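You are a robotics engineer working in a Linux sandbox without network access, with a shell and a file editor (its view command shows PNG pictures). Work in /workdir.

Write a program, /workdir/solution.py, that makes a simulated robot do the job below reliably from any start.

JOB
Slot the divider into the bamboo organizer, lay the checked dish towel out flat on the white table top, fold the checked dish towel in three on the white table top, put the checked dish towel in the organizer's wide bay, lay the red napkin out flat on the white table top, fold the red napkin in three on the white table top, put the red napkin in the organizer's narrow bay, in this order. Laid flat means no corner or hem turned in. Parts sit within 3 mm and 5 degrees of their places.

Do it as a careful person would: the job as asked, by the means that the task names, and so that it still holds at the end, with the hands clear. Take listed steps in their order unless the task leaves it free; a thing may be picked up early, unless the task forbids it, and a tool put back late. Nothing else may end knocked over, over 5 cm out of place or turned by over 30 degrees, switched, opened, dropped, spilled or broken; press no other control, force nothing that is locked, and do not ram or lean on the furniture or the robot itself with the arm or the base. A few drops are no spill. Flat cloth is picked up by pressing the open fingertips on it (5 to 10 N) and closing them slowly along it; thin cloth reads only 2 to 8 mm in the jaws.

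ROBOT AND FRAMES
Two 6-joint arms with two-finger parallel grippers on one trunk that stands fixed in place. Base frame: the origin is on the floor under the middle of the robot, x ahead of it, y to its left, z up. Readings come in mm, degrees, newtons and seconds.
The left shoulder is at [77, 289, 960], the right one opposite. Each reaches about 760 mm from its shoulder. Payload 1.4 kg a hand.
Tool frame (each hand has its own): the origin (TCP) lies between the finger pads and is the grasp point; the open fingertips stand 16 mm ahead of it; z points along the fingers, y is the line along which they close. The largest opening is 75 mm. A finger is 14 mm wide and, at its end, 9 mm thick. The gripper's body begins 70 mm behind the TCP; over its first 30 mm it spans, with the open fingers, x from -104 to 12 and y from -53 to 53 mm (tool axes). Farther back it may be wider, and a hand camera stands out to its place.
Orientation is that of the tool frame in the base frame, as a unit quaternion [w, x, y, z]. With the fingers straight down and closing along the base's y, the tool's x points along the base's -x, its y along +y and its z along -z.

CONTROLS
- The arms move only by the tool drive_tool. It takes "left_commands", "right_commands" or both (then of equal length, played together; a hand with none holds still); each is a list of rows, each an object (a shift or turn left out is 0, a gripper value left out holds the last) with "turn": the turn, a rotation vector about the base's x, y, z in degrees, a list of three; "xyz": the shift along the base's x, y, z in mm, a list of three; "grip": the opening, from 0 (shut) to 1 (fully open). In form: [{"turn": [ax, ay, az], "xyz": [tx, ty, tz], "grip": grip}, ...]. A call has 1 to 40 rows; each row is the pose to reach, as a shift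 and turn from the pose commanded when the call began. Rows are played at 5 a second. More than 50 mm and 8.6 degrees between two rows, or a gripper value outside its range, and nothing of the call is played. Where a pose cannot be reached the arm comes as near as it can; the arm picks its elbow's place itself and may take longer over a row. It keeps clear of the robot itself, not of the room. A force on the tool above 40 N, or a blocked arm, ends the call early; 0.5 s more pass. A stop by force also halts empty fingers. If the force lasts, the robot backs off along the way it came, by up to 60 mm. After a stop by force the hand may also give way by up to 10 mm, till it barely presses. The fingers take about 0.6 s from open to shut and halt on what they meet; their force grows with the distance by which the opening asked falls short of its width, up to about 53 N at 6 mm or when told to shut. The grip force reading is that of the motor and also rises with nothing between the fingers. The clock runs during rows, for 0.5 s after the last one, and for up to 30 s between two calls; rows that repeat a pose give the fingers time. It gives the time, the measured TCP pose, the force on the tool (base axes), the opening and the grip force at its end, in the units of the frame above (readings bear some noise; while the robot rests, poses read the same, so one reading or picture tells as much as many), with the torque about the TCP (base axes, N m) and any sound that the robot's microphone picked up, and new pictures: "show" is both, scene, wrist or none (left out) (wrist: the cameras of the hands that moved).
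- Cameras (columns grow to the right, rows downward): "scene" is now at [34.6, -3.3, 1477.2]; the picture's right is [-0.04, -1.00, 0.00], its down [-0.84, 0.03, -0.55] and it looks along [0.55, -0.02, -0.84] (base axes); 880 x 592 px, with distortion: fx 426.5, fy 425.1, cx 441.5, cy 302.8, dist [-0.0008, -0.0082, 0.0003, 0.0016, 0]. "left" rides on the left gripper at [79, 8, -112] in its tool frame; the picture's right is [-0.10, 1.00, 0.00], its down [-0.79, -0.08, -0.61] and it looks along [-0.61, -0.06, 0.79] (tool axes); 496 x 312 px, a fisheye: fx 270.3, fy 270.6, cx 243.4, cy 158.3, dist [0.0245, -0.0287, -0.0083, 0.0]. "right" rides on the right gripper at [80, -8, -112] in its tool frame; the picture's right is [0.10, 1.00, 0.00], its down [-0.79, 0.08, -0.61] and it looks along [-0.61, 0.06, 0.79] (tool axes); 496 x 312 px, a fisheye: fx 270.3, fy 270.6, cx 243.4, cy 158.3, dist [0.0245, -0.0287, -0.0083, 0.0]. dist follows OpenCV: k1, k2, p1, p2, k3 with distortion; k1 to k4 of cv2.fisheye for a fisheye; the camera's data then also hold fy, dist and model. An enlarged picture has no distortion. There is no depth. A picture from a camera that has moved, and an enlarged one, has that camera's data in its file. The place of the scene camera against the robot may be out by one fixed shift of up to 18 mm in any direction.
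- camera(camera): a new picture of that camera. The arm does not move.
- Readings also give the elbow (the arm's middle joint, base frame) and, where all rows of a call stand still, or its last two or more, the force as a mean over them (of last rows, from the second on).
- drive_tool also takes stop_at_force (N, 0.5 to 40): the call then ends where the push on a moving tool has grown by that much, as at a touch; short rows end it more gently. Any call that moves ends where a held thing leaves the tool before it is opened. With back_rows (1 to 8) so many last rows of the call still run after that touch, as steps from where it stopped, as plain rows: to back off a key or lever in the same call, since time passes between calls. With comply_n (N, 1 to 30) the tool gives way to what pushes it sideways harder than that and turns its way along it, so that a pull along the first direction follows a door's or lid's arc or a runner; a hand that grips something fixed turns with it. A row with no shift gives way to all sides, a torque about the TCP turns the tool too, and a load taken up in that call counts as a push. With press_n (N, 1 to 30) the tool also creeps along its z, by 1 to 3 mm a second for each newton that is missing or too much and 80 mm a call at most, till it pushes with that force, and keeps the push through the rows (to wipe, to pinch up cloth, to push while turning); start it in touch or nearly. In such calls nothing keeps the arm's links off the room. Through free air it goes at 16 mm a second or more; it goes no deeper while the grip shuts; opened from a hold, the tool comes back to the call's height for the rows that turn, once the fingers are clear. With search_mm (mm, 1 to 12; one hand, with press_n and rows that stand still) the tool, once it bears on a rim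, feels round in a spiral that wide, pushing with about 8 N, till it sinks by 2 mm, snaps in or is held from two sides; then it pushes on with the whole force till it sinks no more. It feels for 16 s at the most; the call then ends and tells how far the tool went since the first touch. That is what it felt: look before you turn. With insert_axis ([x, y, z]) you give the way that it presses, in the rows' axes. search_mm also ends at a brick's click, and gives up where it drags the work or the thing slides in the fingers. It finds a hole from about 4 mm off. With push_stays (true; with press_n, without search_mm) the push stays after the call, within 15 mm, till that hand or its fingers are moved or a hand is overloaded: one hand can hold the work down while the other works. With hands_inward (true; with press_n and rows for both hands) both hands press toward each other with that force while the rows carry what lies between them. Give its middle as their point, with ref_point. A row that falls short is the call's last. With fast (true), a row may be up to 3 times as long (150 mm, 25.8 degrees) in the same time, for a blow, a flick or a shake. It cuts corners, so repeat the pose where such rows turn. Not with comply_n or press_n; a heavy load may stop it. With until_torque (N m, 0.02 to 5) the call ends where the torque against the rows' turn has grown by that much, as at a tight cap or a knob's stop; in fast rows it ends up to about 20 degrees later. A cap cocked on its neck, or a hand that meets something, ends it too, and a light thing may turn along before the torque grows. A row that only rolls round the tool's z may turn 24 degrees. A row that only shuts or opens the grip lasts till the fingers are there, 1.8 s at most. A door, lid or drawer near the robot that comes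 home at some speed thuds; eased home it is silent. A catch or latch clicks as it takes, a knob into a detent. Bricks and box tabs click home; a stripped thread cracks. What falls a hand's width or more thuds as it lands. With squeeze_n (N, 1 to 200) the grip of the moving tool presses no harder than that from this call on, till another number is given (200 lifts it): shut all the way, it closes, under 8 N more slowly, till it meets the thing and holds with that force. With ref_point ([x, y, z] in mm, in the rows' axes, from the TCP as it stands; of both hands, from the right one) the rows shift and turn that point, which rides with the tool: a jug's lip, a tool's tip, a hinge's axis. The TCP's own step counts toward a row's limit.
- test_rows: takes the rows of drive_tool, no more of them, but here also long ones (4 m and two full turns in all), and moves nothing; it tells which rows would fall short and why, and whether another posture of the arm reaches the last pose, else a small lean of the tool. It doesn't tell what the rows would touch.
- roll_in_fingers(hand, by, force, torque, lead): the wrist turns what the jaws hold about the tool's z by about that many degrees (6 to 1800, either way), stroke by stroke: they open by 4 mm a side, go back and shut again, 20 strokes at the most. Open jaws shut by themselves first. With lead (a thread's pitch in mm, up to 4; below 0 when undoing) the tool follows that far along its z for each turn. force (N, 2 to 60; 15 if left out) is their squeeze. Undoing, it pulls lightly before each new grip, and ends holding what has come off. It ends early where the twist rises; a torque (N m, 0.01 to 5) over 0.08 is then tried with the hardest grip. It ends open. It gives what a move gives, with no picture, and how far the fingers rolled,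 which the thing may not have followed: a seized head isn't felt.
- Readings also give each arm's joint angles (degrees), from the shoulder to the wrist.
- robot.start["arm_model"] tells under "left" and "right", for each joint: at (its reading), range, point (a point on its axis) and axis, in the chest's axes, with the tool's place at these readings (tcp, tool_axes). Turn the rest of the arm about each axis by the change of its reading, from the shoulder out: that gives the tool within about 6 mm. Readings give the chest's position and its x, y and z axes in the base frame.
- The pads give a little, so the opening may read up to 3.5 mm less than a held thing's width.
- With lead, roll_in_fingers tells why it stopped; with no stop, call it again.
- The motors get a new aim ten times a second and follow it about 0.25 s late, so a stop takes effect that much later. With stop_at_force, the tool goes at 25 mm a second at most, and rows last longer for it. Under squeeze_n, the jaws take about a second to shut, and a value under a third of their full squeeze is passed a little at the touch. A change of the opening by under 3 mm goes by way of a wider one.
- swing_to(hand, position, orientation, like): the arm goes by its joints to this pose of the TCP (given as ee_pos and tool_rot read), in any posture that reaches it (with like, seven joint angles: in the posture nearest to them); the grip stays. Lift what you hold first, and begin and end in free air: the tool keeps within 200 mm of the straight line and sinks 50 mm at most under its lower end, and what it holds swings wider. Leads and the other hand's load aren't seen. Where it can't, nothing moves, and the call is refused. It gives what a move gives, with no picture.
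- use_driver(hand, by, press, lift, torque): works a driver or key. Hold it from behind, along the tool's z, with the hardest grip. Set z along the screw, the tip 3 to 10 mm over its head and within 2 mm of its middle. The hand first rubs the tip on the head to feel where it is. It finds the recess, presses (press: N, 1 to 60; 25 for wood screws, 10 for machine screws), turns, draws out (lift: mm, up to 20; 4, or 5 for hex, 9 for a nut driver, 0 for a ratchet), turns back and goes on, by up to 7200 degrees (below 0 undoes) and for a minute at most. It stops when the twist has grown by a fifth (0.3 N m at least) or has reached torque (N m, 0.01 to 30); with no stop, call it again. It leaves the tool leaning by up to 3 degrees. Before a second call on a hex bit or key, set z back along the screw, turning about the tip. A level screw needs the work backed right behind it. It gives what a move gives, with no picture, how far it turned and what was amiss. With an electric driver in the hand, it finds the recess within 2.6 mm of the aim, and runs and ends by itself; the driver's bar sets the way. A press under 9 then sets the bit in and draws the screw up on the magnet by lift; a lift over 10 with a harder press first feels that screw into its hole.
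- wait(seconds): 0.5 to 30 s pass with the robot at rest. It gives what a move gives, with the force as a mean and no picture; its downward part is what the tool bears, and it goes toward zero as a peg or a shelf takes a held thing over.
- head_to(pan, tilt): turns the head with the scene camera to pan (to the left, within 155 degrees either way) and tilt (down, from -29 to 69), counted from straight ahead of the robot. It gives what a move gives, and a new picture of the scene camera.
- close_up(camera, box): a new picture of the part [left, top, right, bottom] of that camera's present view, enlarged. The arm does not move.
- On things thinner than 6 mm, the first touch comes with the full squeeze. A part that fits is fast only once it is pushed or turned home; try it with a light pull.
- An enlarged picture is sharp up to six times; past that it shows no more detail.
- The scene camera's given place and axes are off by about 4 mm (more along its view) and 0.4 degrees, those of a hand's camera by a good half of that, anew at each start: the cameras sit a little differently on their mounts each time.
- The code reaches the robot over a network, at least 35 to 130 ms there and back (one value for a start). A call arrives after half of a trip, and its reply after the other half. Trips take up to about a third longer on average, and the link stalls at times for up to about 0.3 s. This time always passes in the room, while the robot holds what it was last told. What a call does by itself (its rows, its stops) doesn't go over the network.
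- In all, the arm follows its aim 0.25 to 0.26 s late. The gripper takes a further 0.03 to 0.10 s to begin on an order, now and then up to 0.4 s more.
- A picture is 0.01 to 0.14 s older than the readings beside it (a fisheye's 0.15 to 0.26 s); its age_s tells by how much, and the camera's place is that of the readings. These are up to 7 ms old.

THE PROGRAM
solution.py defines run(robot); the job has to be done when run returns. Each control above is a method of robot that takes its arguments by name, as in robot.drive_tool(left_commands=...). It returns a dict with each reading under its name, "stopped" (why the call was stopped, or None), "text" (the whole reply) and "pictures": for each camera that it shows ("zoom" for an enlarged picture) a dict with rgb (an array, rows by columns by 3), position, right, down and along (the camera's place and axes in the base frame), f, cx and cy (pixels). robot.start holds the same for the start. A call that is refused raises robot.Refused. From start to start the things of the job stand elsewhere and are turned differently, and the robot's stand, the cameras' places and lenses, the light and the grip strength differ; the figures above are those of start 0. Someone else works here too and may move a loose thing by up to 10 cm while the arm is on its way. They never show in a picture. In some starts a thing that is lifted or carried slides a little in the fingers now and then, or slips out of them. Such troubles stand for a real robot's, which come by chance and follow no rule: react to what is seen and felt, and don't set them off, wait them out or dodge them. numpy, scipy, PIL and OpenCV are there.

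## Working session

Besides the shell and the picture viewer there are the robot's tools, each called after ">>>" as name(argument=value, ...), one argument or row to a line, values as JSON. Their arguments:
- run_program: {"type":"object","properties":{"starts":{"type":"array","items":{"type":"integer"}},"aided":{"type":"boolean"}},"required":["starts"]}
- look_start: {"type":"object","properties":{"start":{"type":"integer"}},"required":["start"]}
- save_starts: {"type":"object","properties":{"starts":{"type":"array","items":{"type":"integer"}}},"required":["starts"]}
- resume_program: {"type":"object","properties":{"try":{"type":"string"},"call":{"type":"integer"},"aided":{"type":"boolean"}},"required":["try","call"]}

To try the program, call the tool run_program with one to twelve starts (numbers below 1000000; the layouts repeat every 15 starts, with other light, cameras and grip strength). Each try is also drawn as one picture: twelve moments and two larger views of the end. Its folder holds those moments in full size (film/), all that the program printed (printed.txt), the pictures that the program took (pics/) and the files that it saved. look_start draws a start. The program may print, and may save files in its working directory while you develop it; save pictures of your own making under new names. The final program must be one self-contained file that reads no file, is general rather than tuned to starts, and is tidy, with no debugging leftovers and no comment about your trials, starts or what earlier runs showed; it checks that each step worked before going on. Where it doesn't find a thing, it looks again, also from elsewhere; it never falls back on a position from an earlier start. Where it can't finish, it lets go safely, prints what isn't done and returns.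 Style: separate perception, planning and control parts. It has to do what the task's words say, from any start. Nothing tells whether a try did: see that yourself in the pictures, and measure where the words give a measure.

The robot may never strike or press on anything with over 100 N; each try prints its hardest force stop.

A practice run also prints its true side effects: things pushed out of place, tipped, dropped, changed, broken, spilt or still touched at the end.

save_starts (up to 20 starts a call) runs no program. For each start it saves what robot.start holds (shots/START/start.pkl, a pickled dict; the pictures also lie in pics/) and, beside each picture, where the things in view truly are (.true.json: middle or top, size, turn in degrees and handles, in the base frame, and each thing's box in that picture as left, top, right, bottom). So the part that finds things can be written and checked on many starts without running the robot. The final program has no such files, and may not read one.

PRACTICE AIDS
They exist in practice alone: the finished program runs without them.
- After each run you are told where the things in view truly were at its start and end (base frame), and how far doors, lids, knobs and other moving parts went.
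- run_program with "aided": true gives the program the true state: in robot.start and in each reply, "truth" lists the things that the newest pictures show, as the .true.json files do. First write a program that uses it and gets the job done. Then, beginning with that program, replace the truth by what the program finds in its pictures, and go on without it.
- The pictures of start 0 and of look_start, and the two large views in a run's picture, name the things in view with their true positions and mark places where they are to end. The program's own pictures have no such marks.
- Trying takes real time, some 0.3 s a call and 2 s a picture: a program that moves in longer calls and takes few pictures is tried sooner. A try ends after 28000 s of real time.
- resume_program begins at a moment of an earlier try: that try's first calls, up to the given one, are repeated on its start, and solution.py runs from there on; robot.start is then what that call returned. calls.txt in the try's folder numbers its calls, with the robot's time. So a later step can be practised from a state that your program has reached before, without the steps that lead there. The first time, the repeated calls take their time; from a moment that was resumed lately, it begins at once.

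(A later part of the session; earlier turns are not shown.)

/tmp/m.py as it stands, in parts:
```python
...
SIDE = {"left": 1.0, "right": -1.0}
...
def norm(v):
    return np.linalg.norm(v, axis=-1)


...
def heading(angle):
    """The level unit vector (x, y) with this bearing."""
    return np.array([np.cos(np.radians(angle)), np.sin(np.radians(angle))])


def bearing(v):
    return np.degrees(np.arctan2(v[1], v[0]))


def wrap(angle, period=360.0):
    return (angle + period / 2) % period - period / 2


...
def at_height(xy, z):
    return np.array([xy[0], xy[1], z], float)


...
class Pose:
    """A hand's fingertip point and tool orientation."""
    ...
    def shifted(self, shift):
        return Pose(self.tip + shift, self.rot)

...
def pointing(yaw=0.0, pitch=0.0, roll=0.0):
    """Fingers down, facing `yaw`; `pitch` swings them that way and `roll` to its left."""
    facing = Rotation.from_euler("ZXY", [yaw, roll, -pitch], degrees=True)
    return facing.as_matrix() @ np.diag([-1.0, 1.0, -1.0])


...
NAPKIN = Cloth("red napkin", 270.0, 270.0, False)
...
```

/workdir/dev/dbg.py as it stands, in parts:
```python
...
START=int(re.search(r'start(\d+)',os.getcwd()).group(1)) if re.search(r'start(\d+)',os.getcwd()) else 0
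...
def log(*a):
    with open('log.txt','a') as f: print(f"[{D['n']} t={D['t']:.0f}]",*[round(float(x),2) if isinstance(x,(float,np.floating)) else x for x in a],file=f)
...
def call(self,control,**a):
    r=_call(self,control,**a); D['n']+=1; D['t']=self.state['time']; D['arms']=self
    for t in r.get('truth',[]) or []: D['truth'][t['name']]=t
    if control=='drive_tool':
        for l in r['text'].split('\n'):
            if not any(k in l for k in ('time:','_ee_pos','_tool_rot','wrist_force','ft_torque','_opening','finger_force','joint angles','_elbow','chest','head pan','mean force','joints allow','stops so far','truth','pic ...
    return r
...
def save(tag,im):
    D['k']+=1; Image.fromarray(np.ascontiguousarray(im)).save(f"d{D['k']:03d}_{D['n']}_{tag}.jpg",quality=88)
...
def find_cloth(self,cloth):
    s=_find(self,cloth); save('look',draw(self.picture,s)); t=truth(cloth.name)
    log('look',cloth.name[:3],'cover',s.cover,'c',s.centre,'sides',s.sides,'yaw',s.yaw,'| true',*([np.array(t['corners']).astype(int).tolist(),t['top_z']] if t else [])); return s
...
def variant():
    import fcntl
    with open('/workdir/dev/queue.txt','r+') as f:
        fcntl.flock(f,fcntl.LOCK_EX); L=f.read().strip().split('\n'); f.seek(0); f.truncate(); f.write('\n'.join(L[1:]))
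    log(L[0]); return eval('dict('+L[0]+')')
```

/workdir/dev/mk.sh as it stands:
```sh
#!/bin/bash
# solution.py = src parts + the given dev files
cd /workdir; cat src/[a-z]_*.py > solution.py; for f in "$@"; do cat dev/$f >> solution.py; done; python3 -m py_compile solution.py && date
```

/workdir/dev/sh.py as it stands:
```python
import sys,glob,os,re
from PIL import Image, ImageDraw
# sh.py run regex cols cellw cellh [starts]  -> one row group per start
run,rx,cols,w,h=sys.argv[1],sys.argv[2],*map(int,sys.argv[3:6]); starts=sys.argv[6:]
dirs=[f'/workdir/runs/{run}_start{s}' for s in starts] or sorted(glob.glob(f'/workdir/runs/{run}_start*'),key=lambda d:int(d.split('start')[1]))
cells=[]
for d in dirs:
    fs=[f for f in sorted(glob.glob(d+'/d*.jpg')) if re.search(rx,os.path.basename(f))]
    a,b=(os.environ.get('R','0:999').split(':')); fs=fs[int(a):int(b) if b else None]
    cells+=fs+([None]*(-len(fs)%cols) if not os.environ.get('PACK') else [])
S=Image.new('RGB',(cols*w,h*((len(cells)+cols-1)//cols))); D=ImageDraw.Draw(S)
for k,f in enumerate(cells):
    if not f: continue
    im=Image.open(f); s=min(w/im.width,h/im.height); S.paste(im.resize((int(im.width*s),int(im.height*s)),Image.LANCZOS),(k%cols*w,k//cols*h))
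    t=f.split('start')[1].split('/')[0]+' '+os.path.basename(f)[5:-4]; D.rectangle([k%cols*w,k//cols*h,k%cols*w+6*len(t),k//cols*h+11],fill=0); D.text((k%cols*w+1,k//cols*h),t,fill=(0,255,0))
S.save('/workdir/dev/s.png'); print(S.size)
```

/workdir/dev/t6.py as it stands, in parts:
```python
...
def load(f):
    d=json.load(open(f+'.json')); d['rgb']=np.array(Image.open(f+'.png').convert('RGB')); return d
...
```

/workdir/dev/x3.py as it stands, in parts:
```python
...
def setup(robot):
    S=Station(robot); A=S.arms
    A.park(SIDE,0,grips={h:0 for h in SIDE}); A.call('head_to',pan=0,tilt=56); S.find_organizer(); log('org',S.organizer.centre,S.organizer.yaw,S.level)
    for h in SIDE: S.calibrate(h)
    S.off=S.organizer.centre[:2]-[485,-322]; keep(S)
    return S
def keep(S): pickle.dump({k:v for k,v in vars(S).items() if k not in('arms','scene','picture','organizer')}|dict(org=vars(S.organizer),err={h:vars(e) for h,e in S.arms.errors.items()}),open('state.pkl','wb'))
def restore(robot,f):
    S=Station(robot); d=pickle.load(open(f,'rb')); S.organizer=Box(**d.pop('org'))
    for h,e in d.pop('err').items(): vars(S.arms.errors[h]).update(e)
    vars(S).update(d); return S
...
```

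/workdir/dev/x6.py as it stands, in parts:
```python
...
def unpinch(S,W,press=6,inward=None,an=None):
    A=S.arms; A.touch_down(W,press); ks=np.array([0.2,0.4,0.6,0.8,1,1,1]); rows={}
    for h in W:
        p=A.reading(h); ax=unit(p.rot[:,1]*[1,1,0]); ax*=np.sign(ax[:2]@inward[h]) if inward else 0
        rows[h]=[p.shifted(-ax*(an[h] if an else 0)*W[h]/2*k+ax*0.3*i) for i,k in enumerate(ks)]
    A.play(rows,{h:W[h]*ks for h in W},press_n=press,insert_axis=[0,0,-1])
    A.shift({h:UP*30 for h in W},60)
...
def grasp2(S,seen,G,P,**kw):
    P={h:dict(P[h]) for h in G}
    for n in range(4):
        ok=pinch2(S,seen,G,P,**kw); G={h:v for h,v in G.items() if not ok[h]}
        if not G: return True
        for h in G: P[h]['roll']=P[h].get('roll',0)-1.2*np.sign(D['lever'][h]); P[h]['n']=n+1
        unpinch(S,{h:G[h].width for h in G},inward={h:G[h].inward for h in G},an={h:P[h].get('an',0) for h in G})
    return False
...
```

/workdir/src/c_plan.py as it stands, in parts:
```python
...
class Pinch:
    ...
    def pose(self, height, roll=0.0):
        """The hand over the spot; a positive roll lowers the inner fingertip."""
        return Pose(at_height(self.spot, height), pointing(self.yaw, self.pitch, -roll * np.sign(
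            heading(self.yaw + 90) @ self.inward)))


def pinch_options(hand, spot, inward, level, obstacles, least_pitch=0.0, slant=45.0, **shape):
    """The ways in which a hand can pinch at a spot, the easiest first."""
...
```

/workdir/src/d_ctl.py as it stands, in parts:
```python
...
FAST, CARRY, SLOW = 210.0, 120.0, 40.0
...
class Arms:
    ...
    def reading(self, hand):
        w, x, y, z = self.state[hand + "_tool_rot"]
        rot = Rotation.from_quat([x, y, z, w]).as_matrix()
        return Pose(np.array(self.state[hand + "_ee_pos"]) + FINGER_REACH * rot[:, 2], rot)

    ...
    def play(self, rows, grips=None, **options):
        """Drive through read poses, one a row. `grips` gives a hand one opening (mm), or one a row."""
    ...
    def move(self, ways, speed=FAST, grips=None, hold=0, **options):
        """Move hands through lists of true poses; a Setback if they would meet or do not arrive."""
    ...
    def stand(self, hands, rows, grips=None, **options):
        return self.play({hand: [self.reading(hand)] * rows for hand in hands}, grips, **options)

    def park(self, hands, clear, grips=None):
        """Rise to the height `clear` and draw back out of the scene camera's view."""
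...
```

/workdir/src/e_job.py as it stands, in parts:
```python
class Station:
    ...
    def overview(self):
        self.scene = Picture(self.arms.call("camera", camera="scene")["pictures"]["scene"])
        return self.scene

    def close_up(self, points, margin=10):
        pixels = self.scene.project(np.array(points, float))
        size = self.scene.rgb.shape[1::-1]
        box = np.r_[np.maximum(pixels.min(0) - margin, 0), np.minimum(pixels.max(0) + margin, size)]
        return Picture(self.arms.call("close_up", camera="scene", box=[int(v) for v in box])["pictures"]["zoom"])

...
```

View /workdir/dev/s.png

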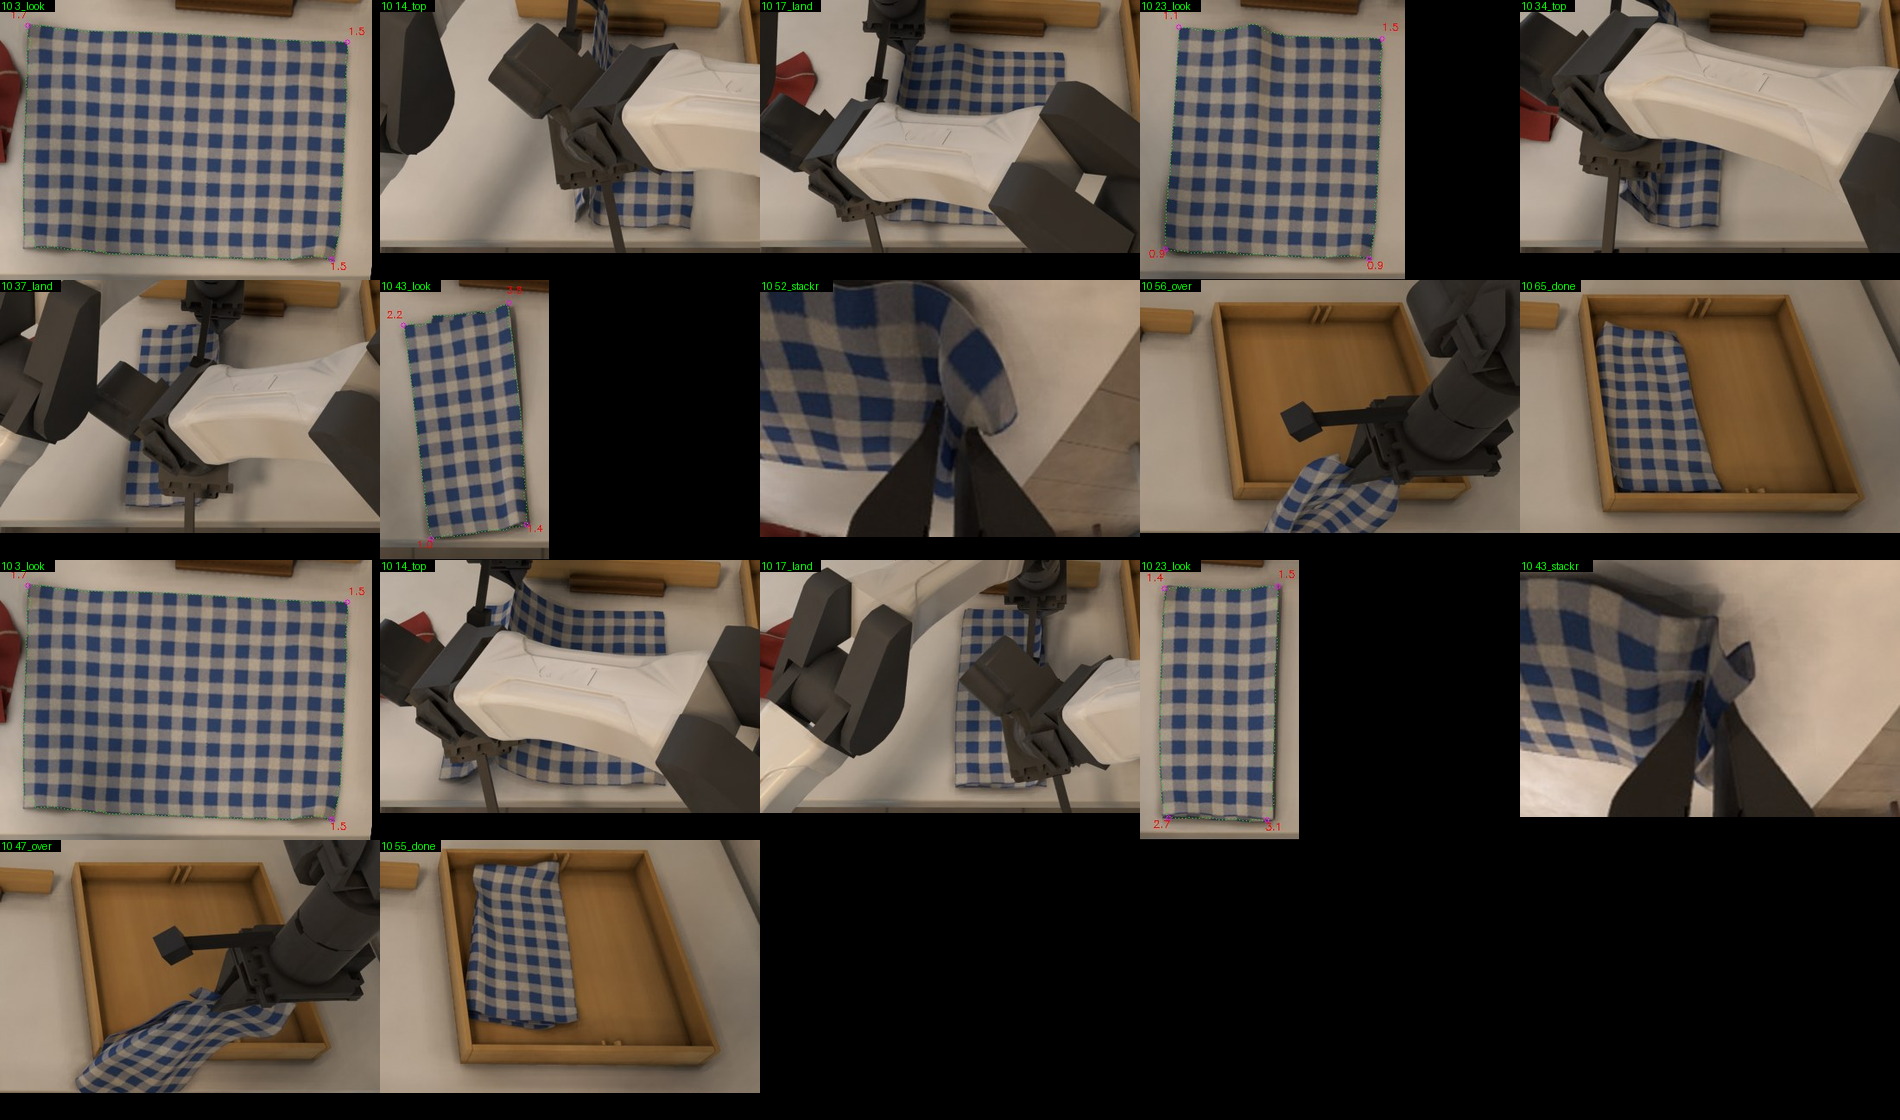

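```bash
cd /workdir; grep -l "left the tool" runs/*/log.txt runs/*/calls.txt runs/*/printed.txt 2>/dev/null | tr '\n' ' '; echo; grep -h -B1 "left the tool" runs/0{1,2}*/log.txt | cut -c1-200 | head -40; ls runs | tr '\n' ' '; head -c 600 runs/023_start10/calls.txt; python3 - <<'E'
import json,glob
t=json.load(open(glob.glob('shots/0/pics/*scene.true.json')[0]))
for x in (t if isinstance(t,list) else t.get('things',t)): print(x)
E
```

```text
runs/012_start1/log.txt runs/012_start14/log.txt runs/013_start12/log.txt runs/015_start11/log.txt runs/015_start12/log.txt runs/015_start3/log.txt runs/015_start4/log.txt runs/015_start5/log.txt runs/015_start7/log.txt runs/015_start8/log.txt runs/017_start12/log.txt runs/018_start0/log.txt runs/018_start1/log.txt runs/018_start11/log.txt runs/018_start3/log.txt runs/018_start7/log.txt runs/018_start8/log.txt runs/019_start3/log.txt runs/007_start0/printed.txt runs/008_start0/printed.txt runs/010_start3/printed.txt 
[82 t=135] pinch left [349. 234.] yaw -97 27 shift [-7. -7.] like 0.94 z 1.02 roll 0.26 1.27 err [-0.4 -0.5] open 0.1 0.1
[92 t=157]    ! stopped in row 4 (left hand): the held thing left the tool; the commanded pose is now the measured one
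--
[91 t=119]    span 372 374 pull -0.5
[94 t=126]    ! stopped in row 17 (left hand): the held thing left the tool; the commanded pose is now the measured one
--
[58 t=82] sheet [461.   60.2] -0.49 267.27 382.8
[64 t=92]    ! stopped in row 3 (left hand): the held thing left the tool; the commanded pose is now the measured one
--
[36 t=52] approach 95 0
[42 t=62]    ! stopped in row 3 (right hand): the held thing left the tool; the commanded pose is now the measured one
--
[58 t=90] approach 95 0
[65 t=100]    ! stopped in row 3 (left hand): the held thing left the tool; the commanded pose is now the measured one
--
[108 t=158] approach 95 0
[115 t=169]    ! stopped in row 3 (left hand): the held thing left the tool; the commanded pose is now the measured one
--
[173 t=268] approach 95 0
[182 t=284]    ! stopped in row 3 (left hand): the held thing left the tool; the commanded pose is now the measured one
--
[36 t=51] approach 95 0
[42 t=61]    ! stopped in row 2 (left hand): the held thing left the tool; the commanded pose is now the measured one
--
[132 t=193] approach 95 0
[139 t=206]    ! stopped in row 3 (left hand): the held thing left the tool; the commanded pose is now the measured one
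--
[212 t=316] RES {'skew': 45, 'ins': 24, 'roll': 0, 'an': 1, 'w': 32, 'flaw': 1.7, 'ok': True, 'open': 1.2, 'lever': 17, 'z': 2.0, 'like': 0.94}
[213 t=318]    ! stopped in row 3 (left hand): the held thing left the tool; the commanded pose is now the measured one
--
[73 t=120] approach 95 0
[80 t=131]    ! stopped in row 3 (left hand): the held thing left the tool; the commanded pose is now the measured one
--
[119 t=197] approach 95 0
[126 t=219]    ! stopped in row 3 (left hand): the held thing left the tool; the commanded pose is now the measured one
--
[73 t=116] approach 95 0
[81 t=129]    ! stopped in row 3 (left hand): the held thing left the tool; the commanded pose is now the measured one
--
[219 t=351] RES {'skew': 0, 'ins': 12, 'roll': 0, 'an': 1, 'w': 32, 'flaw': 4.6, 'ok': False, 'open': 0.0, 'lever': 11, 'z': 0.1, 'like': 0.91}
002_start0 003_start0 004_start0 005_start0 006_start0 007_start0 008_start0 009_start1 009_start2 009_start3 010_start1 010_start11 010_start12 010_start13 010_start14 010_start2 010_start3 010_start7 011_start0 011_start14 011_start6 012_start1 012_start11 012_start12 012_start13 012_start14 012_start2 012_start3 013_start1 013_start11 013_start12 013_start13 013_start14 013_start2 013_start3 013_start7 014_start1 014_start11 014_start12 014_start13 014_start14 014_start2 014_start3 014_start7 015_start1 015_start11 015_start12 015_start13 015_start2 015_start3 015_start4 015_start5 015_start7 015_start8 016_start1 017_start1 017_start11 017_start12 017_start13 017_start14 017_start2 017_start3 017_start7 018_start0 018_start1 018_start10 018_start11 018_start2 018_start3 018_start4 018_start5 018_start6 018_start7 018_start8 018_start9 019_start0 019_start1 019_start10 019_start11 019_start2 019_start3 019_start4 019_start5 019_start6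 019_start7 019_start8 019_start9 020_start0 020_start1 021_start10 022_start10 023_start10 024_start10 1 2.7 s drive_tool
2 3.9 s head_to
3 4.0 s camera
4 4.7 s close_up
5 5.1 s camera
6 8.9 s drive_tool
7 10.3 s wait
8 10.4 s camera
9 12.3 s drive_tool
10 13.7 s wait
11 13.9 s camera
12 15.5 s drive_tool
13 17.0 s wait
14 17.1 s camera
15 18.8 s drive_tool
16 20.2 s wait
17 20.3 s camera
18 24.5 s drive_tool
19 25.9 s drive_tool
20 27.4 s drive_tool
21 28.8 s drive_tool
22 30.4 s drive_tool
23 33.3 s drive_tool
24 33.4 s camera
25 35.4 s drive_tool
26 36.8 s wait
27 36.9 s camera
28 38.9 s drive_tool
29 40.3 s wait
30 40.4 s camera
31 42.3 s drive_tool
32 43.8 s wait
33 43.9 s camera
34 46.5 s{'name': 'bamboo divider', 'centre': [633.0, 25.0, 772.0], 'size': [298.0, 8.0, 52.0], 'yaw': -69.0, 'tilt': 0, 'foot_top_z': [746.0, 798.0], 'box': [343, 231, 451, 279]}
{'name': 'checked dish towel', 'centre': [470.0, 50.0, 759.0], 'corners': [[371.0, 108.0, 741.0], [403.0, -45.0, 741.0], [545.0, -16.0, 748.0], [517.0, 165.0, 743.0]], 'top_z': 799.0, 'box': [339, 282, 462, 369]}
{'name': 'white table top', 'top': [635.0, -22.0, 740.0], 'size': [1180.0, 680.0], 'yaw': 90.0}
{'name': "organizer's wide bay", 'top': [485.0, -260.0, 744.0], 'size': [298.0, 161.0], 'yaw': 0.0}
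{'name': 'red napkin', 'centre': [466.0, 354.0, 762.0], 'corners': [[414.0, 399.0, 741.0], [418.0, 287.0, 741.0], [564.0, 294.0, 746.0], [516.0, 414.0, 753.0]], 'top_z': 804.0, 'box': [208, 299, 276, 356]}
{'name': "organizer's narrow bay", 'top': [485.0, -406.0, 744.0], 'size': [298.0, 115.0], 'yaw': 0.0}
{'name': 'bamboo organizer', 'centre': [485.0, -322.0, 762.0], 'size': [314.0, 298.0, 45.0], 'yaw': 0.0, 'tilt': 0, 'foot_top_z': [740.0, 785.0], 'box': [525, 252, 697, 385]}
{'name': 'slotted rest', 'centre': [633.0, 25.0, 751.0], 'size': [140.0, 44.0, 22.0], 'yaw': -69.0, 'tilt': 0, 'foot_top_z': [740.0, 762.0], 'box': [382, 243, 446, 275]}
```

View /workdir/runs/019_start10/film.png

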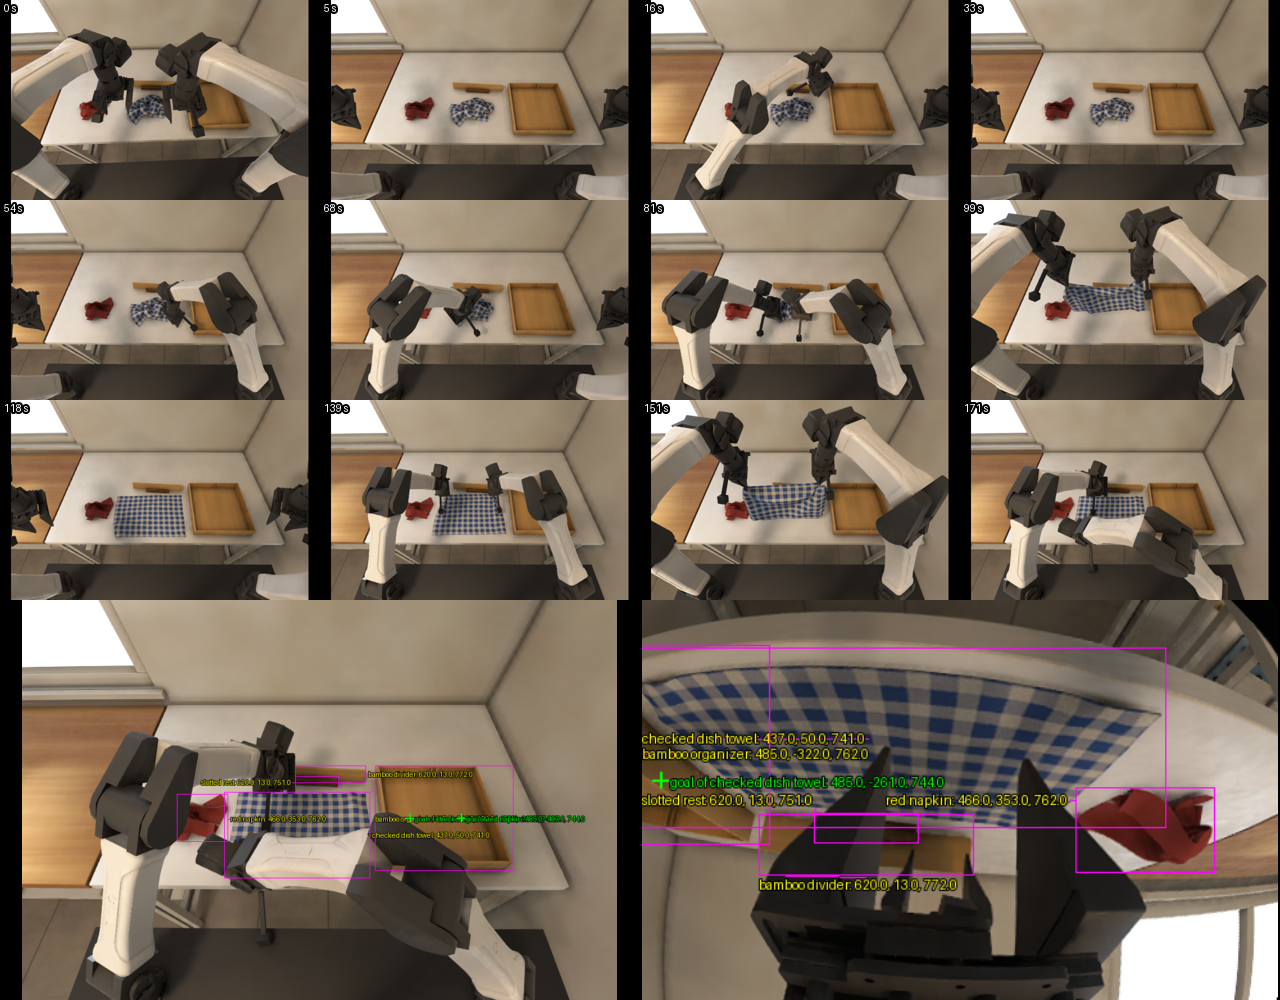

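```bash
cd /workdir; tail -2 runs/024_start10/calls.txt; cat > dev/x10.py <<'E'
def big(S,tag,c,r=100):
    S.overview(); save(tag,S.close_up([[c[0]+a,c[1]+b,S.level+20] for a in (-r,r) for b in (-r,r)],0).rgb.astype(np.uint8))
@guarded
def run(robot):
    V=variant(); S=restore(robot,f"/workdir/runs/{V['st']}/state.pkl"); A=S.arms; A.call('wait',seconds=0.5); keep(S)
    seen=S.find_cloth(NAPKIN); big(S,'heap',seen.centre)
    for c in seen.corners: log(c.point-S.off,c.flaw,bearing(c.outward))
    for yaw,d in ((0,(-60,0)),(-60,(-20,50)),(70,(-30,-60))):
        A.move({'left':[Pose(at_height(seen.centre+d,S.level+110),pointing(yaw,10))]},grips={'left':75},hold=1); A.call('wait',seconds=0.6)
        save('hand',A.call('camera',camera='left')['pictures']['left']['rgb'])
E
printf "st='024_start10'\n" > dev/queue.txt; dev/mk.sh dbg.py x3.py x6.py x7.py x10.py
```

```text
160 295.1 s camera
161 295.3 s close_up
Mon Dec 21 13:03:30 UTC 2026
```

>>> resume_program(
  try="024_start10",
  call=161,
  aided=true,
)

```text
start 10: the program ran to its end; ended at 305 s after 14 calls; force stops 0; side effects: none; picture: runs/025_start10/film.png
truly, at the start (base frame, mm): bamboo divider middle [620.0, 13.0, 772.0], turned -94.0 degrees; checked dish towel middle [470.0, 49.0, 759.0]; white table top top [635.0, -22.0, 740.0], turned 90.0 degrees; organizer's wide bay top [485.0, -261.0, 744.0], turned 0.0 degrees; red napkin middle [466.0, 353.0, 762.0]; organizer's narrow bay top [485.0, -407.0, 744.0], turned 0.0 degrees; bamboo organizer middle [485.0, -322.0, 762.0], turned 0.0 degrees; slotted rest middle [620.0, 13.0, 751.0], turned -94.0 degrees
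truly, at the end (base frame, mm): bamboo divider middle [620.0, 13.0, 772.0], turned -94.0 degrees; checked dish towel middle [428.0, -246.0, 759.0]; white table top top [635.0, -22.0, 740.0], turned 90.0 degrees; organizer's wide bay top [485.0, -261.0, 744.0], turned 0.0 degrees; red napkin middle [466.0, 354.0, 762.0]; organizer's narrow bay top [485.0, -407.0, 744.0], turned 0.0 degrees; slotted rest middle [620.0, 13.0, 751.0], turned -94.0 degrees; bamboo organizer middle [485.0, -322.0, 762.0], turned 0.0 degrees
```

```bash
cd /workdir; cut -c1-260 runs/025_start10/log.txt; python3 dev/sh.py 025 '.' 3 600 450
```

```text
[0 t=0] st='024_start10'
[3 t=289] look red cover 0.23 c [472.5 344.3] sides [160.6 140.1] yaw -70.89 | true [[414, 399, 741], [418, 287, 741], [567, 296, 741], [513, 419, 752]] 804.0
[5 t=289] [411.7 366.3] 3.32 -154.79
[5 t=289] [421.1 290.5] 1.59 -146.4
[5 t=289] [569.9 293.5] 1.45 -12.28
[5 t=289] [538.7 374.8] 4.11 9.92
[5 t=289] [525.  427.1] 3.95 34.57
[5 t=289] [413.9 389.9] 4.58 148.8
[14 t=304] end real 163.1
(1800, 900)
```

View /workdir/dev/s.png

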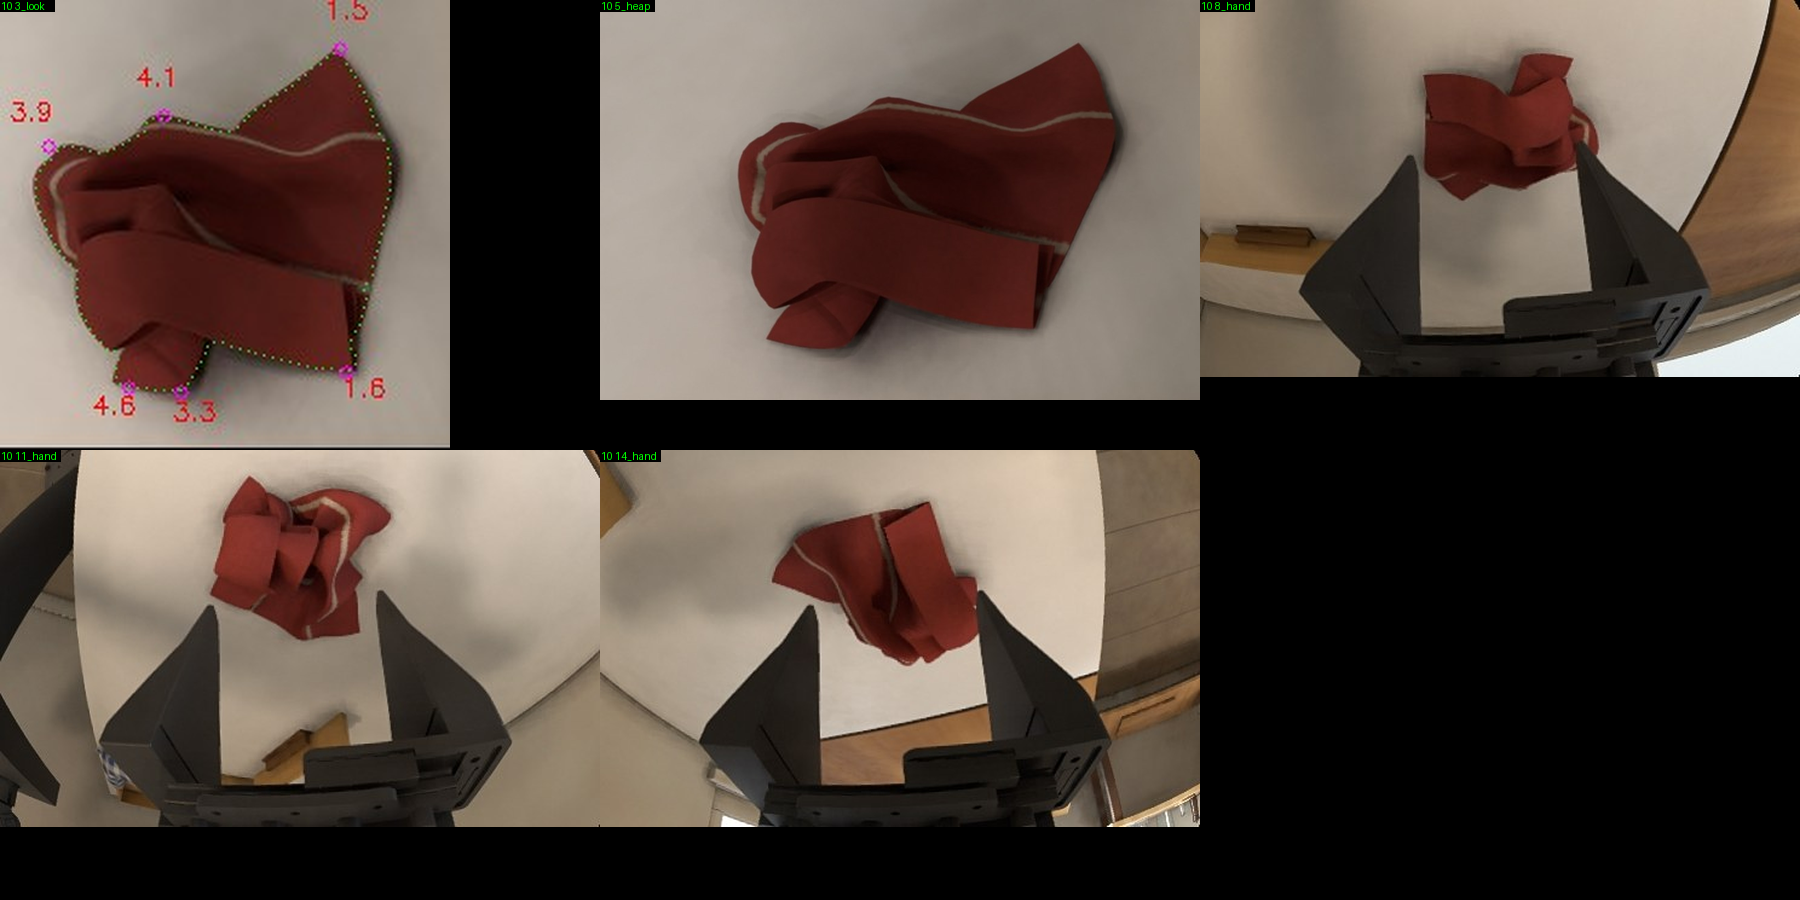

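```bash
cd /workdir; cat > dev/x10.py <<'E'
def big(S,tag,c,r=100):
    S.overview(); save(tag,S.close_up([[c[0]+a,c[1]+b,S.level+20] for a in (-r,r) for b in (-r,r)],0).rgb.astype(np.uint8))
def dump_towel(S):
    A=S.arms; P=lambda x,y,z,yaw=30,p=10: Pose(np.array([x+S.off[0],y+S.off[1],S.level+z]),pointing(yaw,p))
    A.move({'right':[P(470,50,130),P(470,50,8)]},[FAST,CARRY],grips={'right':75}); A.stand(['right'],2,{'right':0})
    A.move({'right':[P(450,0,330),P(450,-290,330,0),P(480,-290,70,0)]}); A.stand(['right'],2,{'right':75}); A.park(['right'],S.level+150)
NV=[('c2','scoop',400,0),('c2','cross',400,0),('c2','scoop',200,0),('c2','scoop',40,0),('c2','scoop',400,1),('c2','cross',400,1),('c2','cross',40,0),('mid','scoop',320,0),('c1','scoop',40,0),('c0','scoop',400,0),('c2','scoop',400,2),('c1','scoop',380,0)]
@guarded
def run(robot):
    S=setup(robot); A=S.arms; dump_towel(S); seen=S.find_cloth(NAPKIN); which,k,H,mode=NV[START%12]; log(NV[START%12]); h='left'
    tgt=dict(c2=(567,294),c1=(420,289),c0=(412,398),mid=(490,283))[which]+S.off
    c=min(seen.corners,key=lambda c:norm(c.point-tgt)); p,out=c.point,c.outward
    if which=='mid': p,out=seen.line[np.argmin(norm(seen.line-tgt))],heading(-90)
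    if which=='c0': p,out=tgt,heading(135)
    o=[]
    for sk in ((-15,0,15) if k=='scoop' else (75,90,105)): o+=pinch_options(h,p-out*(15 if k=='scoop' else 28),heading(bearing(-out)+sk),S.level,[],24,0,width=46 if k=='scoop' else 50)
    g=min(o,key=lambda g:g.cost); an=k=='scoop'; log(g)
    grasp2(S,seen,{h:g},{h:dict(an=1*an,roll=-1*an)}); p=A.pose(h).tip
    go=-90 if which=='mid' or (which=='c1' and H<100) else -45; yaw=wrap(g.yaw+go-bearing(out))
    if abs(wrap(yaw+30))>120: yaw=wrap(yaw+180)
    P=lambda x,y,z: Pose(np.array([x+S.off[0],y+S.off[1],S.level+z]),pointing(yaw,10))
    if H<100: W=[Pose(p+[0,0,H-12],A.pose(h).rot)]+([P(450,100,H),P(400,-30,15)] if which=='c1' else [P(400,230,H),P(545,-45,15)])
    else:
        x0,y0=(440,200) if which=='mid' else (275,170) if mode==1 else (335,170)
        A.move({h:[Pose(p+[-20,0,140],A.pose(h).rot),P(400,260,H),P(x0,y0,H)]},150,hold=3)
        if mode==2:
            r=A.reading(h); A.play({h:[r.shifted([0,0,d]) for d in (-40,30,-40,30,-40,0,0,0,0)]},fast=True)
        save('hang',S.overview().rgb.astype(np.uint8)[60:400,100:610])
        W=[P(440,-60,15)] if which=='mid' else [P(x0,y0,H*0.5),P(400,110,60),P(545,-45,15)] if mode==1 else [P(545,-45,15)]
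    A.move({h:W},100); unpinch(S,{h:50},inward={h:-heading(go)},an={h:1*an}); A.park(SIDE,S.level+120); S.find_cloth(NAPKIN); keep(S)
E
dev/mk.sh dbg.py x3.py x6.py x7.py x10.py
```

```text
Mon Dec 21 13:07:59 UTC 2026
```

>>> run_program(
  starts=[0,1,2,3,4,5,6,7,8,9,10,11],
  aided=true,
)

```text
start 0: the program ran to its end; ended at 111 s after 64 calls; force stops 0; side effects: none; picture: runs/026_start0/film.png
truly, at the start (base frame, mm): bamboo divider middle [633.0, 25.0, 772.0], turned -69.0 degrees; checked dish towel middle [470.0, 50.0, 759.0]; white table top top [635.0, -22.0, 740.0], turned 90.0 degrees; organizer's wide bay top [485.0, -260.0, 744.0], turned 0.0 degrees; red napkin middle [466.0, 354.0, 762.0]; organizer's narrow bay top [485.0, -406.0, 744.0], turned 0.0 degrees; bamboo organizer middle [485.0, -322.0, 762.0], turned 0.0 degrees; slotted rest middle [633.0, 25.0, 751.0], turned -69.0 degrees
truly, at the end (base frame, mm): bamboo divider middle [633.0, 25.0, 772.0], turned -69.0 degrees; checked dish towel middle [476.0, -306.0, 769.0]; white table top top [635.0, -22.0, 740.0], turned 90.0 degrees; organizer's wide bay top [485.0, -260.0, 744.0], turned 0.0 degrees; red napkin middle [450.0, 25.0, 754.0]; organizer's narrow bay top [485.0, -406.0, 744.0], turned 0.0 degrees; bamboo organizer middle [485.0, -322.0, 762.0], turned 0.0 degrees

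start 1: the program ran to its end; ended at 132 s after 65 calls; force stops 0; side effects: none; picture: runs/026_start1/film.png
truly, at the start (base frame, mm): bamboo divider middle [677.0, 41.0, 772.0], turned -92.0 degrees; checked dish towel middle [470.0, 49.0, 759.0]; white table top top [635.0, -22.0, 740.0], turned 90.0 degrees; organizer's wide bay top [485.0, -261.0, 744.0], turned 0.0 degrees; red napkin middle [466.0, 353.0, 762.0]; organizer's narrow bay top [485.0, -407.0, 744.0], turned 0.0 degrees; bamboo organizer middle [485.0, -322.0, 762.0], turned 0.0 degrees
truly, at the end (base frame, mm): bamboo divider middle [677.0, 41.0, 772.0], turned -92.0 degrees; checked dish towel middle [470.0, -301.0, 769.0]; white table top top [635.0, -22.0, 740.0], turned 90.0 degrees; organizer's wide bay top [485.0, -261.0, 744.0], turned 0.0 degrees; red napkin middle [458.0, 39.0, 752.0]; organizer's narrow bay top [485.0, -407.0, 744.0], turned 0.0 degrees; bamboo organizer middle [485.0, -322.0, 762.0], turned 0.0 degrees

start 2: the program ran to its end; ended at 117 s after 73 calls; force stops 1, the hardest at 40 N; side effects: red napkin is still touched; picture: runs/026_start2/film.png
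truly, at the start (base frame, mm): bamboo divider middle [674.0, 7.0, 772.0], turned -107.0 degrees; checked dish towel middle [470.0, 49.0, 759.0]; white table top top [635.0, -22.0, 740.0], turned 90.0 degrees; organizer's wide bay top [485.0, -261.0, 744.0], turned 0.0 degrees; red napkin middle [466.0, 353.0, 762.0]; organizer's narrow bay top [485.0, -407.0, 744.0], turned 0.0 degrees; bamboo organizer middle [485.0, -322.0, 762.0], turned 0.0 degrees; slotted rest middle [674.0, 7.0, 751.0], turned -107.0 degrees
truly, at the end (base frame, mm): bamboo divider middle [674.0, 7.0, 772.0], turned -107.0 degrees; checked dish towel middle [473.0, -289.0, 773.0]; red napkin middle [496.0, 66.0, 745.0]; organizer's narrow bay top [485.0, -407.0, 744.0], turned 0.0 degrees; slotted rest middle [674.0, 7.0, 751.0], turned -107.0 degrees; bamboo organizer middle [485.0, -322.0, 762.0], turned 0.0 degrees
EXC

start 3: the program ran to its end; ended at 103 s after 63 calls; force stops 0; side effects: none; picture: runs/026_start3/film.png
truly, at the start (base frame, mm): bamboo divider middle [653.0, 1.0, 772.0], turned -86.0 degrees; checked dish towel middle [470.0, 49.0, 759.0]; white table top top [635.0, -22.0, 740.0], turned 90.0 degrees; organizer's wide bay top [485.0, -261.0, 744.0], turned 0.0 degrees; red napkin middle [466.0, 353.0, 762.0]; organizer's narrow bay top [485.0, -407.0, 744.0], turned 0.0 degrees; bamboo organizer middle [485.0, -322.0, 762.0], turned 0.0 degrees; slotted rest middle [653.0, 1.0, 751.0], turned -86.0 degrees
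truly, at the end (base frame, mm): bamboo divider middle [653.0, 1.0, 772.0], turned -86.0 degrees; checked dish towel middle [483.0, -299.0, 768.0]; white table top top [635.0, -22.0, 740.0], turned 90.0 degrees; organizer's wide bay top [485.0, -261.0, 744.0], turned 0.0 degrees; red napkin middle [512.0, 81.0, 743.0]; organizer's narrow bay top [485.0, -407.0, 744.0], turned 0.0 degrees; bamboo organizer middle [485.0, -322.0, 762.0], turned 0.0 degrees

start 4: the program ran to its end; ended at 103 s after 61 calls; force stops 0; side effects: none; picture: runs/026_start4/film.png
truly, at the start (base frame, mm): bamboo divider middle [625.0, 5.0, 772.0], turned -87.0 degrees; checked dish towel middle [470.0, 49.0, 759.0]; white table top top [635.0, -22.0, 740.0], turned 90.0 degrees; organizer's wide bay top [485.0, -261.0, 744.0], turned 0.0 degrees; red napkin middle [466.0, 353.0, 762.0]; organizer's narrow bay top [485.0, -407.0, 744.0], turned 0.0 degrees; bamboo organizer middle [485.0, -322.0, 762.0], turned 0.0 degrees; slotted rest middle [625.0, 5.0, 751.0], turned -87.0 degrees
truly, at the end (base frame, mm): bamboo divider middle [625.0, 5.0, 772.0], turned -87.0 degrees; checked dish towel middle [475.0, -308.0, 769.0]; white table top top [635.0, -22.0, 740.0], turned 90.0 degrees; organizer's wide bay top [485.0, -261.0, 744.0], turned 0.0 degrees; red napkin middle [414.0, 21.0, 745.0]; organizer's narrow bay top [485.0, -407.0, 744.0], turned 0.0 degrees; slotted rest middle [625.0, 5.0, 751.0], turned -87.0 degrees; bamboo organizer middle [485.0, -322.0, 762.0], turned 0.0 degrees
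EXC

start 5: the program ran to its end; ended at 115 s after 63 calls; force stops 0; side effects: none; picture: runs/026_start5/film.png
truly, at the start (base frame, mm): bamboo divider middle [650.0, 34.0, 772.0], turned -70.0 degrees; checked dish towel middle [470.0, 49.0, 759.0]; white table top top [635.0, -22.0, 740.0], turned 90.0 degrees; organizer's wide bay top [485.0, -261.0, 744.0], turned 0.0 degrees; red napkin middle [466.0, 353.0, 762.0]; organizer's narrow bay top [485.0, -407.0, 744.0], turned 0.0 degrees; bamboo organizer middle [485.0, -322.0, 762.0], turned 0.0 degrees; slotted rest middle [650.0, 34.0, 751.0], turned -70.0 degrees
truly, at the end (base frame, mm): bamboo divider middle [650.0, 34.0, 772.0], turned -70.0 degrees; checked dish towel middle [505.0, -291.0, 775.0]; white table top top [635.0, -22.0, 740.0], turned 90.0 degrees; organizer's wide bay top [485.0, -261.0, 744.0], turned 0.0 degrees; red napkin middle [424.0, 30.0, 746.0]; organizer's narrow bay top [485.0, -407.0, 744.0], turned 0.0 degrees; bamboo organizer middle [485.0, -322.0, 762.0], turned 0.0 degrees

start 6: the program ran to its end; ended at 105 s after 63 calls; force stops 0; side effects: none; picture: runs/026_start6/film.png
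truly, at the start (base frame, mm): bamboo divider middle [610.0, 19.0, 772.0], turned -91.0 degrees; checked dish towel middle [470.0, 50.0, 759.0]; white table top top [635.0, -22.0, 740.0], turned 90.0 degrees; organizer's wide bay top [485.0, -260.0, 744.0], turned 0.0 degrees; red napkin middle [466.0, 354.0, 762.0]; organizer's narrow bay top [485.0, -406.0, 744.0], turned 0.0 degrees; bamboo organizer middle [485.0, -322.0, 762.0], turned 0.0 degrees; slotted rest middle [610.0, 19.0, 751.0], turned -91.0 degrees
truly, at the end (base frame, mm): bamboo divider middle [610.0, 19.0, 772.0], turned -91.0 degrees; checked dish towel middle [475.0, -294.0, 775.0]; white table top top [635.0, -22.0, 740.0], turned 90.0 degrees; red napkin middle [489.0, 81.0, 744.0]; organizer's narrow bay top [485.0, -406.0, 744.0], turned 0.0 degrees; bamboo organizer middle [485.0, -322.0, 762.0], turned 0.0 degrees

start 7: the program ran to its end; ended at 121 s after 74 calls; force stops 0; side effects: none; picture: runs/026_start7/film.png
truly, at the start (base frame, mm): bamboo divider middle [704.0, -12.0, 772.0], turned -117.0 degrees; checked dish towel middle [470.0, 49.0, 759.0]; white table top top [635.0, -22.0, 740.0], turned 90.0 degrees; organizer's wide bay top [485.0, -261.0, 744.0], turned 0.0 degrees; red napkin middle [466.0, 353.0, 762.0]; organizer's narrow bay top [485.0, -407.0, 744.0], turned 0.0 degrees; bamboo organizer middle [485.0, -322.0, 762.0], turned 0.0 degrees; slotted rest middle [704.0, -12.0, 751.0], turned -117.0 degrees
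truly, at the end (base frame, mm): bamboo divider middle [704.0, -12.0, 772.0], turned -117.0 degrees; checked dish towel middle [478.0, -296.0, 771.0]; white table top top [635.0, -22.0, 740.0], turned 90.0 degrees; organizer's wide bay top [485.0, -261.0, 744.0], turned 0.0 degrees; red napkin middle [445.0, 11.0, 755.0]; organizer's narrow bay top [485.0, -407.0, 744.0], turned 0.0 degrees; bamboo organizer middle [485.0, -322.0, 762.0], turned 0.0 degrees

start 8: the program ran to its end; ended at 111 s after 63 calls; force stops 0; side effects: none; picture: runs/026_start8/film.png
truly, at the start (base frame, mm): bamboo divider middle [615.0, 18.0, 772.0], turned -88.0 degrees; checked dish towel middle [470.0, 50.0, 759.0]; white table top top [635.0, -22.0, 740.0], turned 90.0 degrees; organizer's wide bay top [485.0, -260.0, 744.0], turned 0.0 degrees; red napkin middle [466.0, 354.0, 762.0]; organizer's narrow bay top [485.0, -406.0, 744.0], turned 0.0 degrees; bamboo organizer middle [485.0, -322.0, 762.0], turned 0.0 degrees; slotted rest middle [615.0, 18.0, 751.0], turned -88.0 degrees
truly, at the end (base frame, mm): bamboo divider middle [615.0, 18.0, 772.0], turned -88.0 degrees; checked dish towel middle [471.0, -297.0, 771.0]; white table top top [635.0, -22.0, 740.0], turned 90.0 degrees; organizer's wide bay top [485.0, -260.0, 744.0], turned 0.0 degrees; red napkin middle [426.0, 94.0, 746.0]; organizer's narrow bay top [485.0, -406.0, 744.0], turned 0.0 degrees; bamboo organizer middle [485.0, -322.0, 762.0], turned 0.0 degrees

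start 9: the program ran to its end; ended at 134 s after 89 calls; force stops 0; side effects: none; picture: runs/026_start9/film.png
truly, at the start (base frame, mm): bamboo divider middle [628.0, 69.0, 772.0], turned -102.0 degrees; checked dish towel middle [470.0, 49.0, 759.0]; white table top top [635.0, -22.0, 740.0], turned 90.0 degrees; organizer's wide bay top [485.0, -261.0, 744.0], turned 0.0 degrees; red napkin middle [466.0, 353.0, 762.0]; organizer's narrow bay top [485.0, -407.0, 744.0], turned 0.0 degrees; bamboo organizer middle [485.0, -322.0, 762.0], turned 0.0 degrees; slotted rest middle [628.0, 69.0, 751.0], turned -102.0 degrees
truly, at the end (base frame, mm): bamboo divider middle [628.0, 69.0, 772.0], turned -102.0 degrees; checked dish towel middle [468.0, -293.0, 776.0]; white table top top [635.0, -22.0, 740.0], turned 90.0 degrees; organizer's wide bay top [485.0, -261.0, 744.0], turned 0.0 degrees; red napkin middle [518.0, 355.0, 752.0]; organizer's narrow bay top [485.0, -407.0, 744.0], turned 0.0 degrees; bamboo organizer middle [485.0, -322.0, 762.0], turned 0.0 degrees; slotted rest middle [628.0, 69.0, 751.0], turned -102.0 degrees
EXC

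start 10: the program ran to its end; ended at 113 s after 65 calls; force stops 0; side effects: none; picture: runs/026_start10/film.png
truly, at the start (base frame, mm): bamboo divider middle [620.0, 13.0, 772.0], turned -94.0 degrees; checked dish towel middle [470.0, 49.0, 759.0]; white table top top [635.0, -22.0, 740.0], turned 90.0 degrees; organizer's wide bay top [485.0, -261.0, 744.0], turned 0.0 degrees; red napkin middle [466.0, 353.0, 762.0]; organizer's narrow bay top [485.0, -407.0, 744.0], turned 0.0 degrees; bamboo organizer middle [485.0, -322.0, 762.0], turned 0.0 degrees; slotted rest middle [620.0, 13.0, 751.0], turned -94.0 degrees
truly, at the end (base frame, mm): bamboo divider middle [620.0, 13.0, 772.0], turned -94.0 degrees; checked dish towel middle [474.0, -297.0, 773.0]; white table top top [635.0, -22.0, 740.0], turned 90.0 degrees; organizer's wide bay top [485.0, -261.0, 744.0], turned 0.0 degrees; red napkin middle [445.0, 14.0, 754.0]; organizer's narrow bay top [485.0, -407.0, 744.0], turned 0.0 degrees; bamboo organizer middle [485.0, -322.0, 762.0], turned 0.0 degrees

start 11: the program ran to its end; ended at 104 s after 62 calls; force stops 1, the hardest at 45 N; side effects: red napkin is still touched; picture: runs/026_start11/film.png
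truly, at the start (base frame, mm): bamboo divider middle [722.0, -64.0, 772.0], turned -88.0 degrees; checked dish towel middle [470.0, 49.0, 759.0]; white table top top [635.0, -22.0, 740.0], turned 90.0 degrees; organizer's wide bay top [485.0, -261.0, 744.0], turned 0.0 degrees; red napkin middle [466.0, 353.0, 762.0]; organizer's narrow bay top [485.0, -407.0, 744.0], turned 0.0 degrees; bamboo organizer middle [485.0, -322.0, 762.0], turned 0.0 degrees
truly, at the end (base frame, mm): bamboo divider middle [722.0, -64.0, 772.0], turned -88.0 degrees; checked dish towel middle [473.0, -291.0, 774.0]; white table top top [635.0, -22.0, 740.0], turned 90.0 degrees; red napkin middle [466.0, 26.0, 755.0]; organizer's narrow bay top [485.0, -407.0, 744.0], turned 0.0 degrees; slotted rest middle [722.0, -64.0, 751.0], turned -88.0 degrees; bamboo organizer middle [485.0, -322.0, 762.0], turned 0.0 degrees
EXC
```

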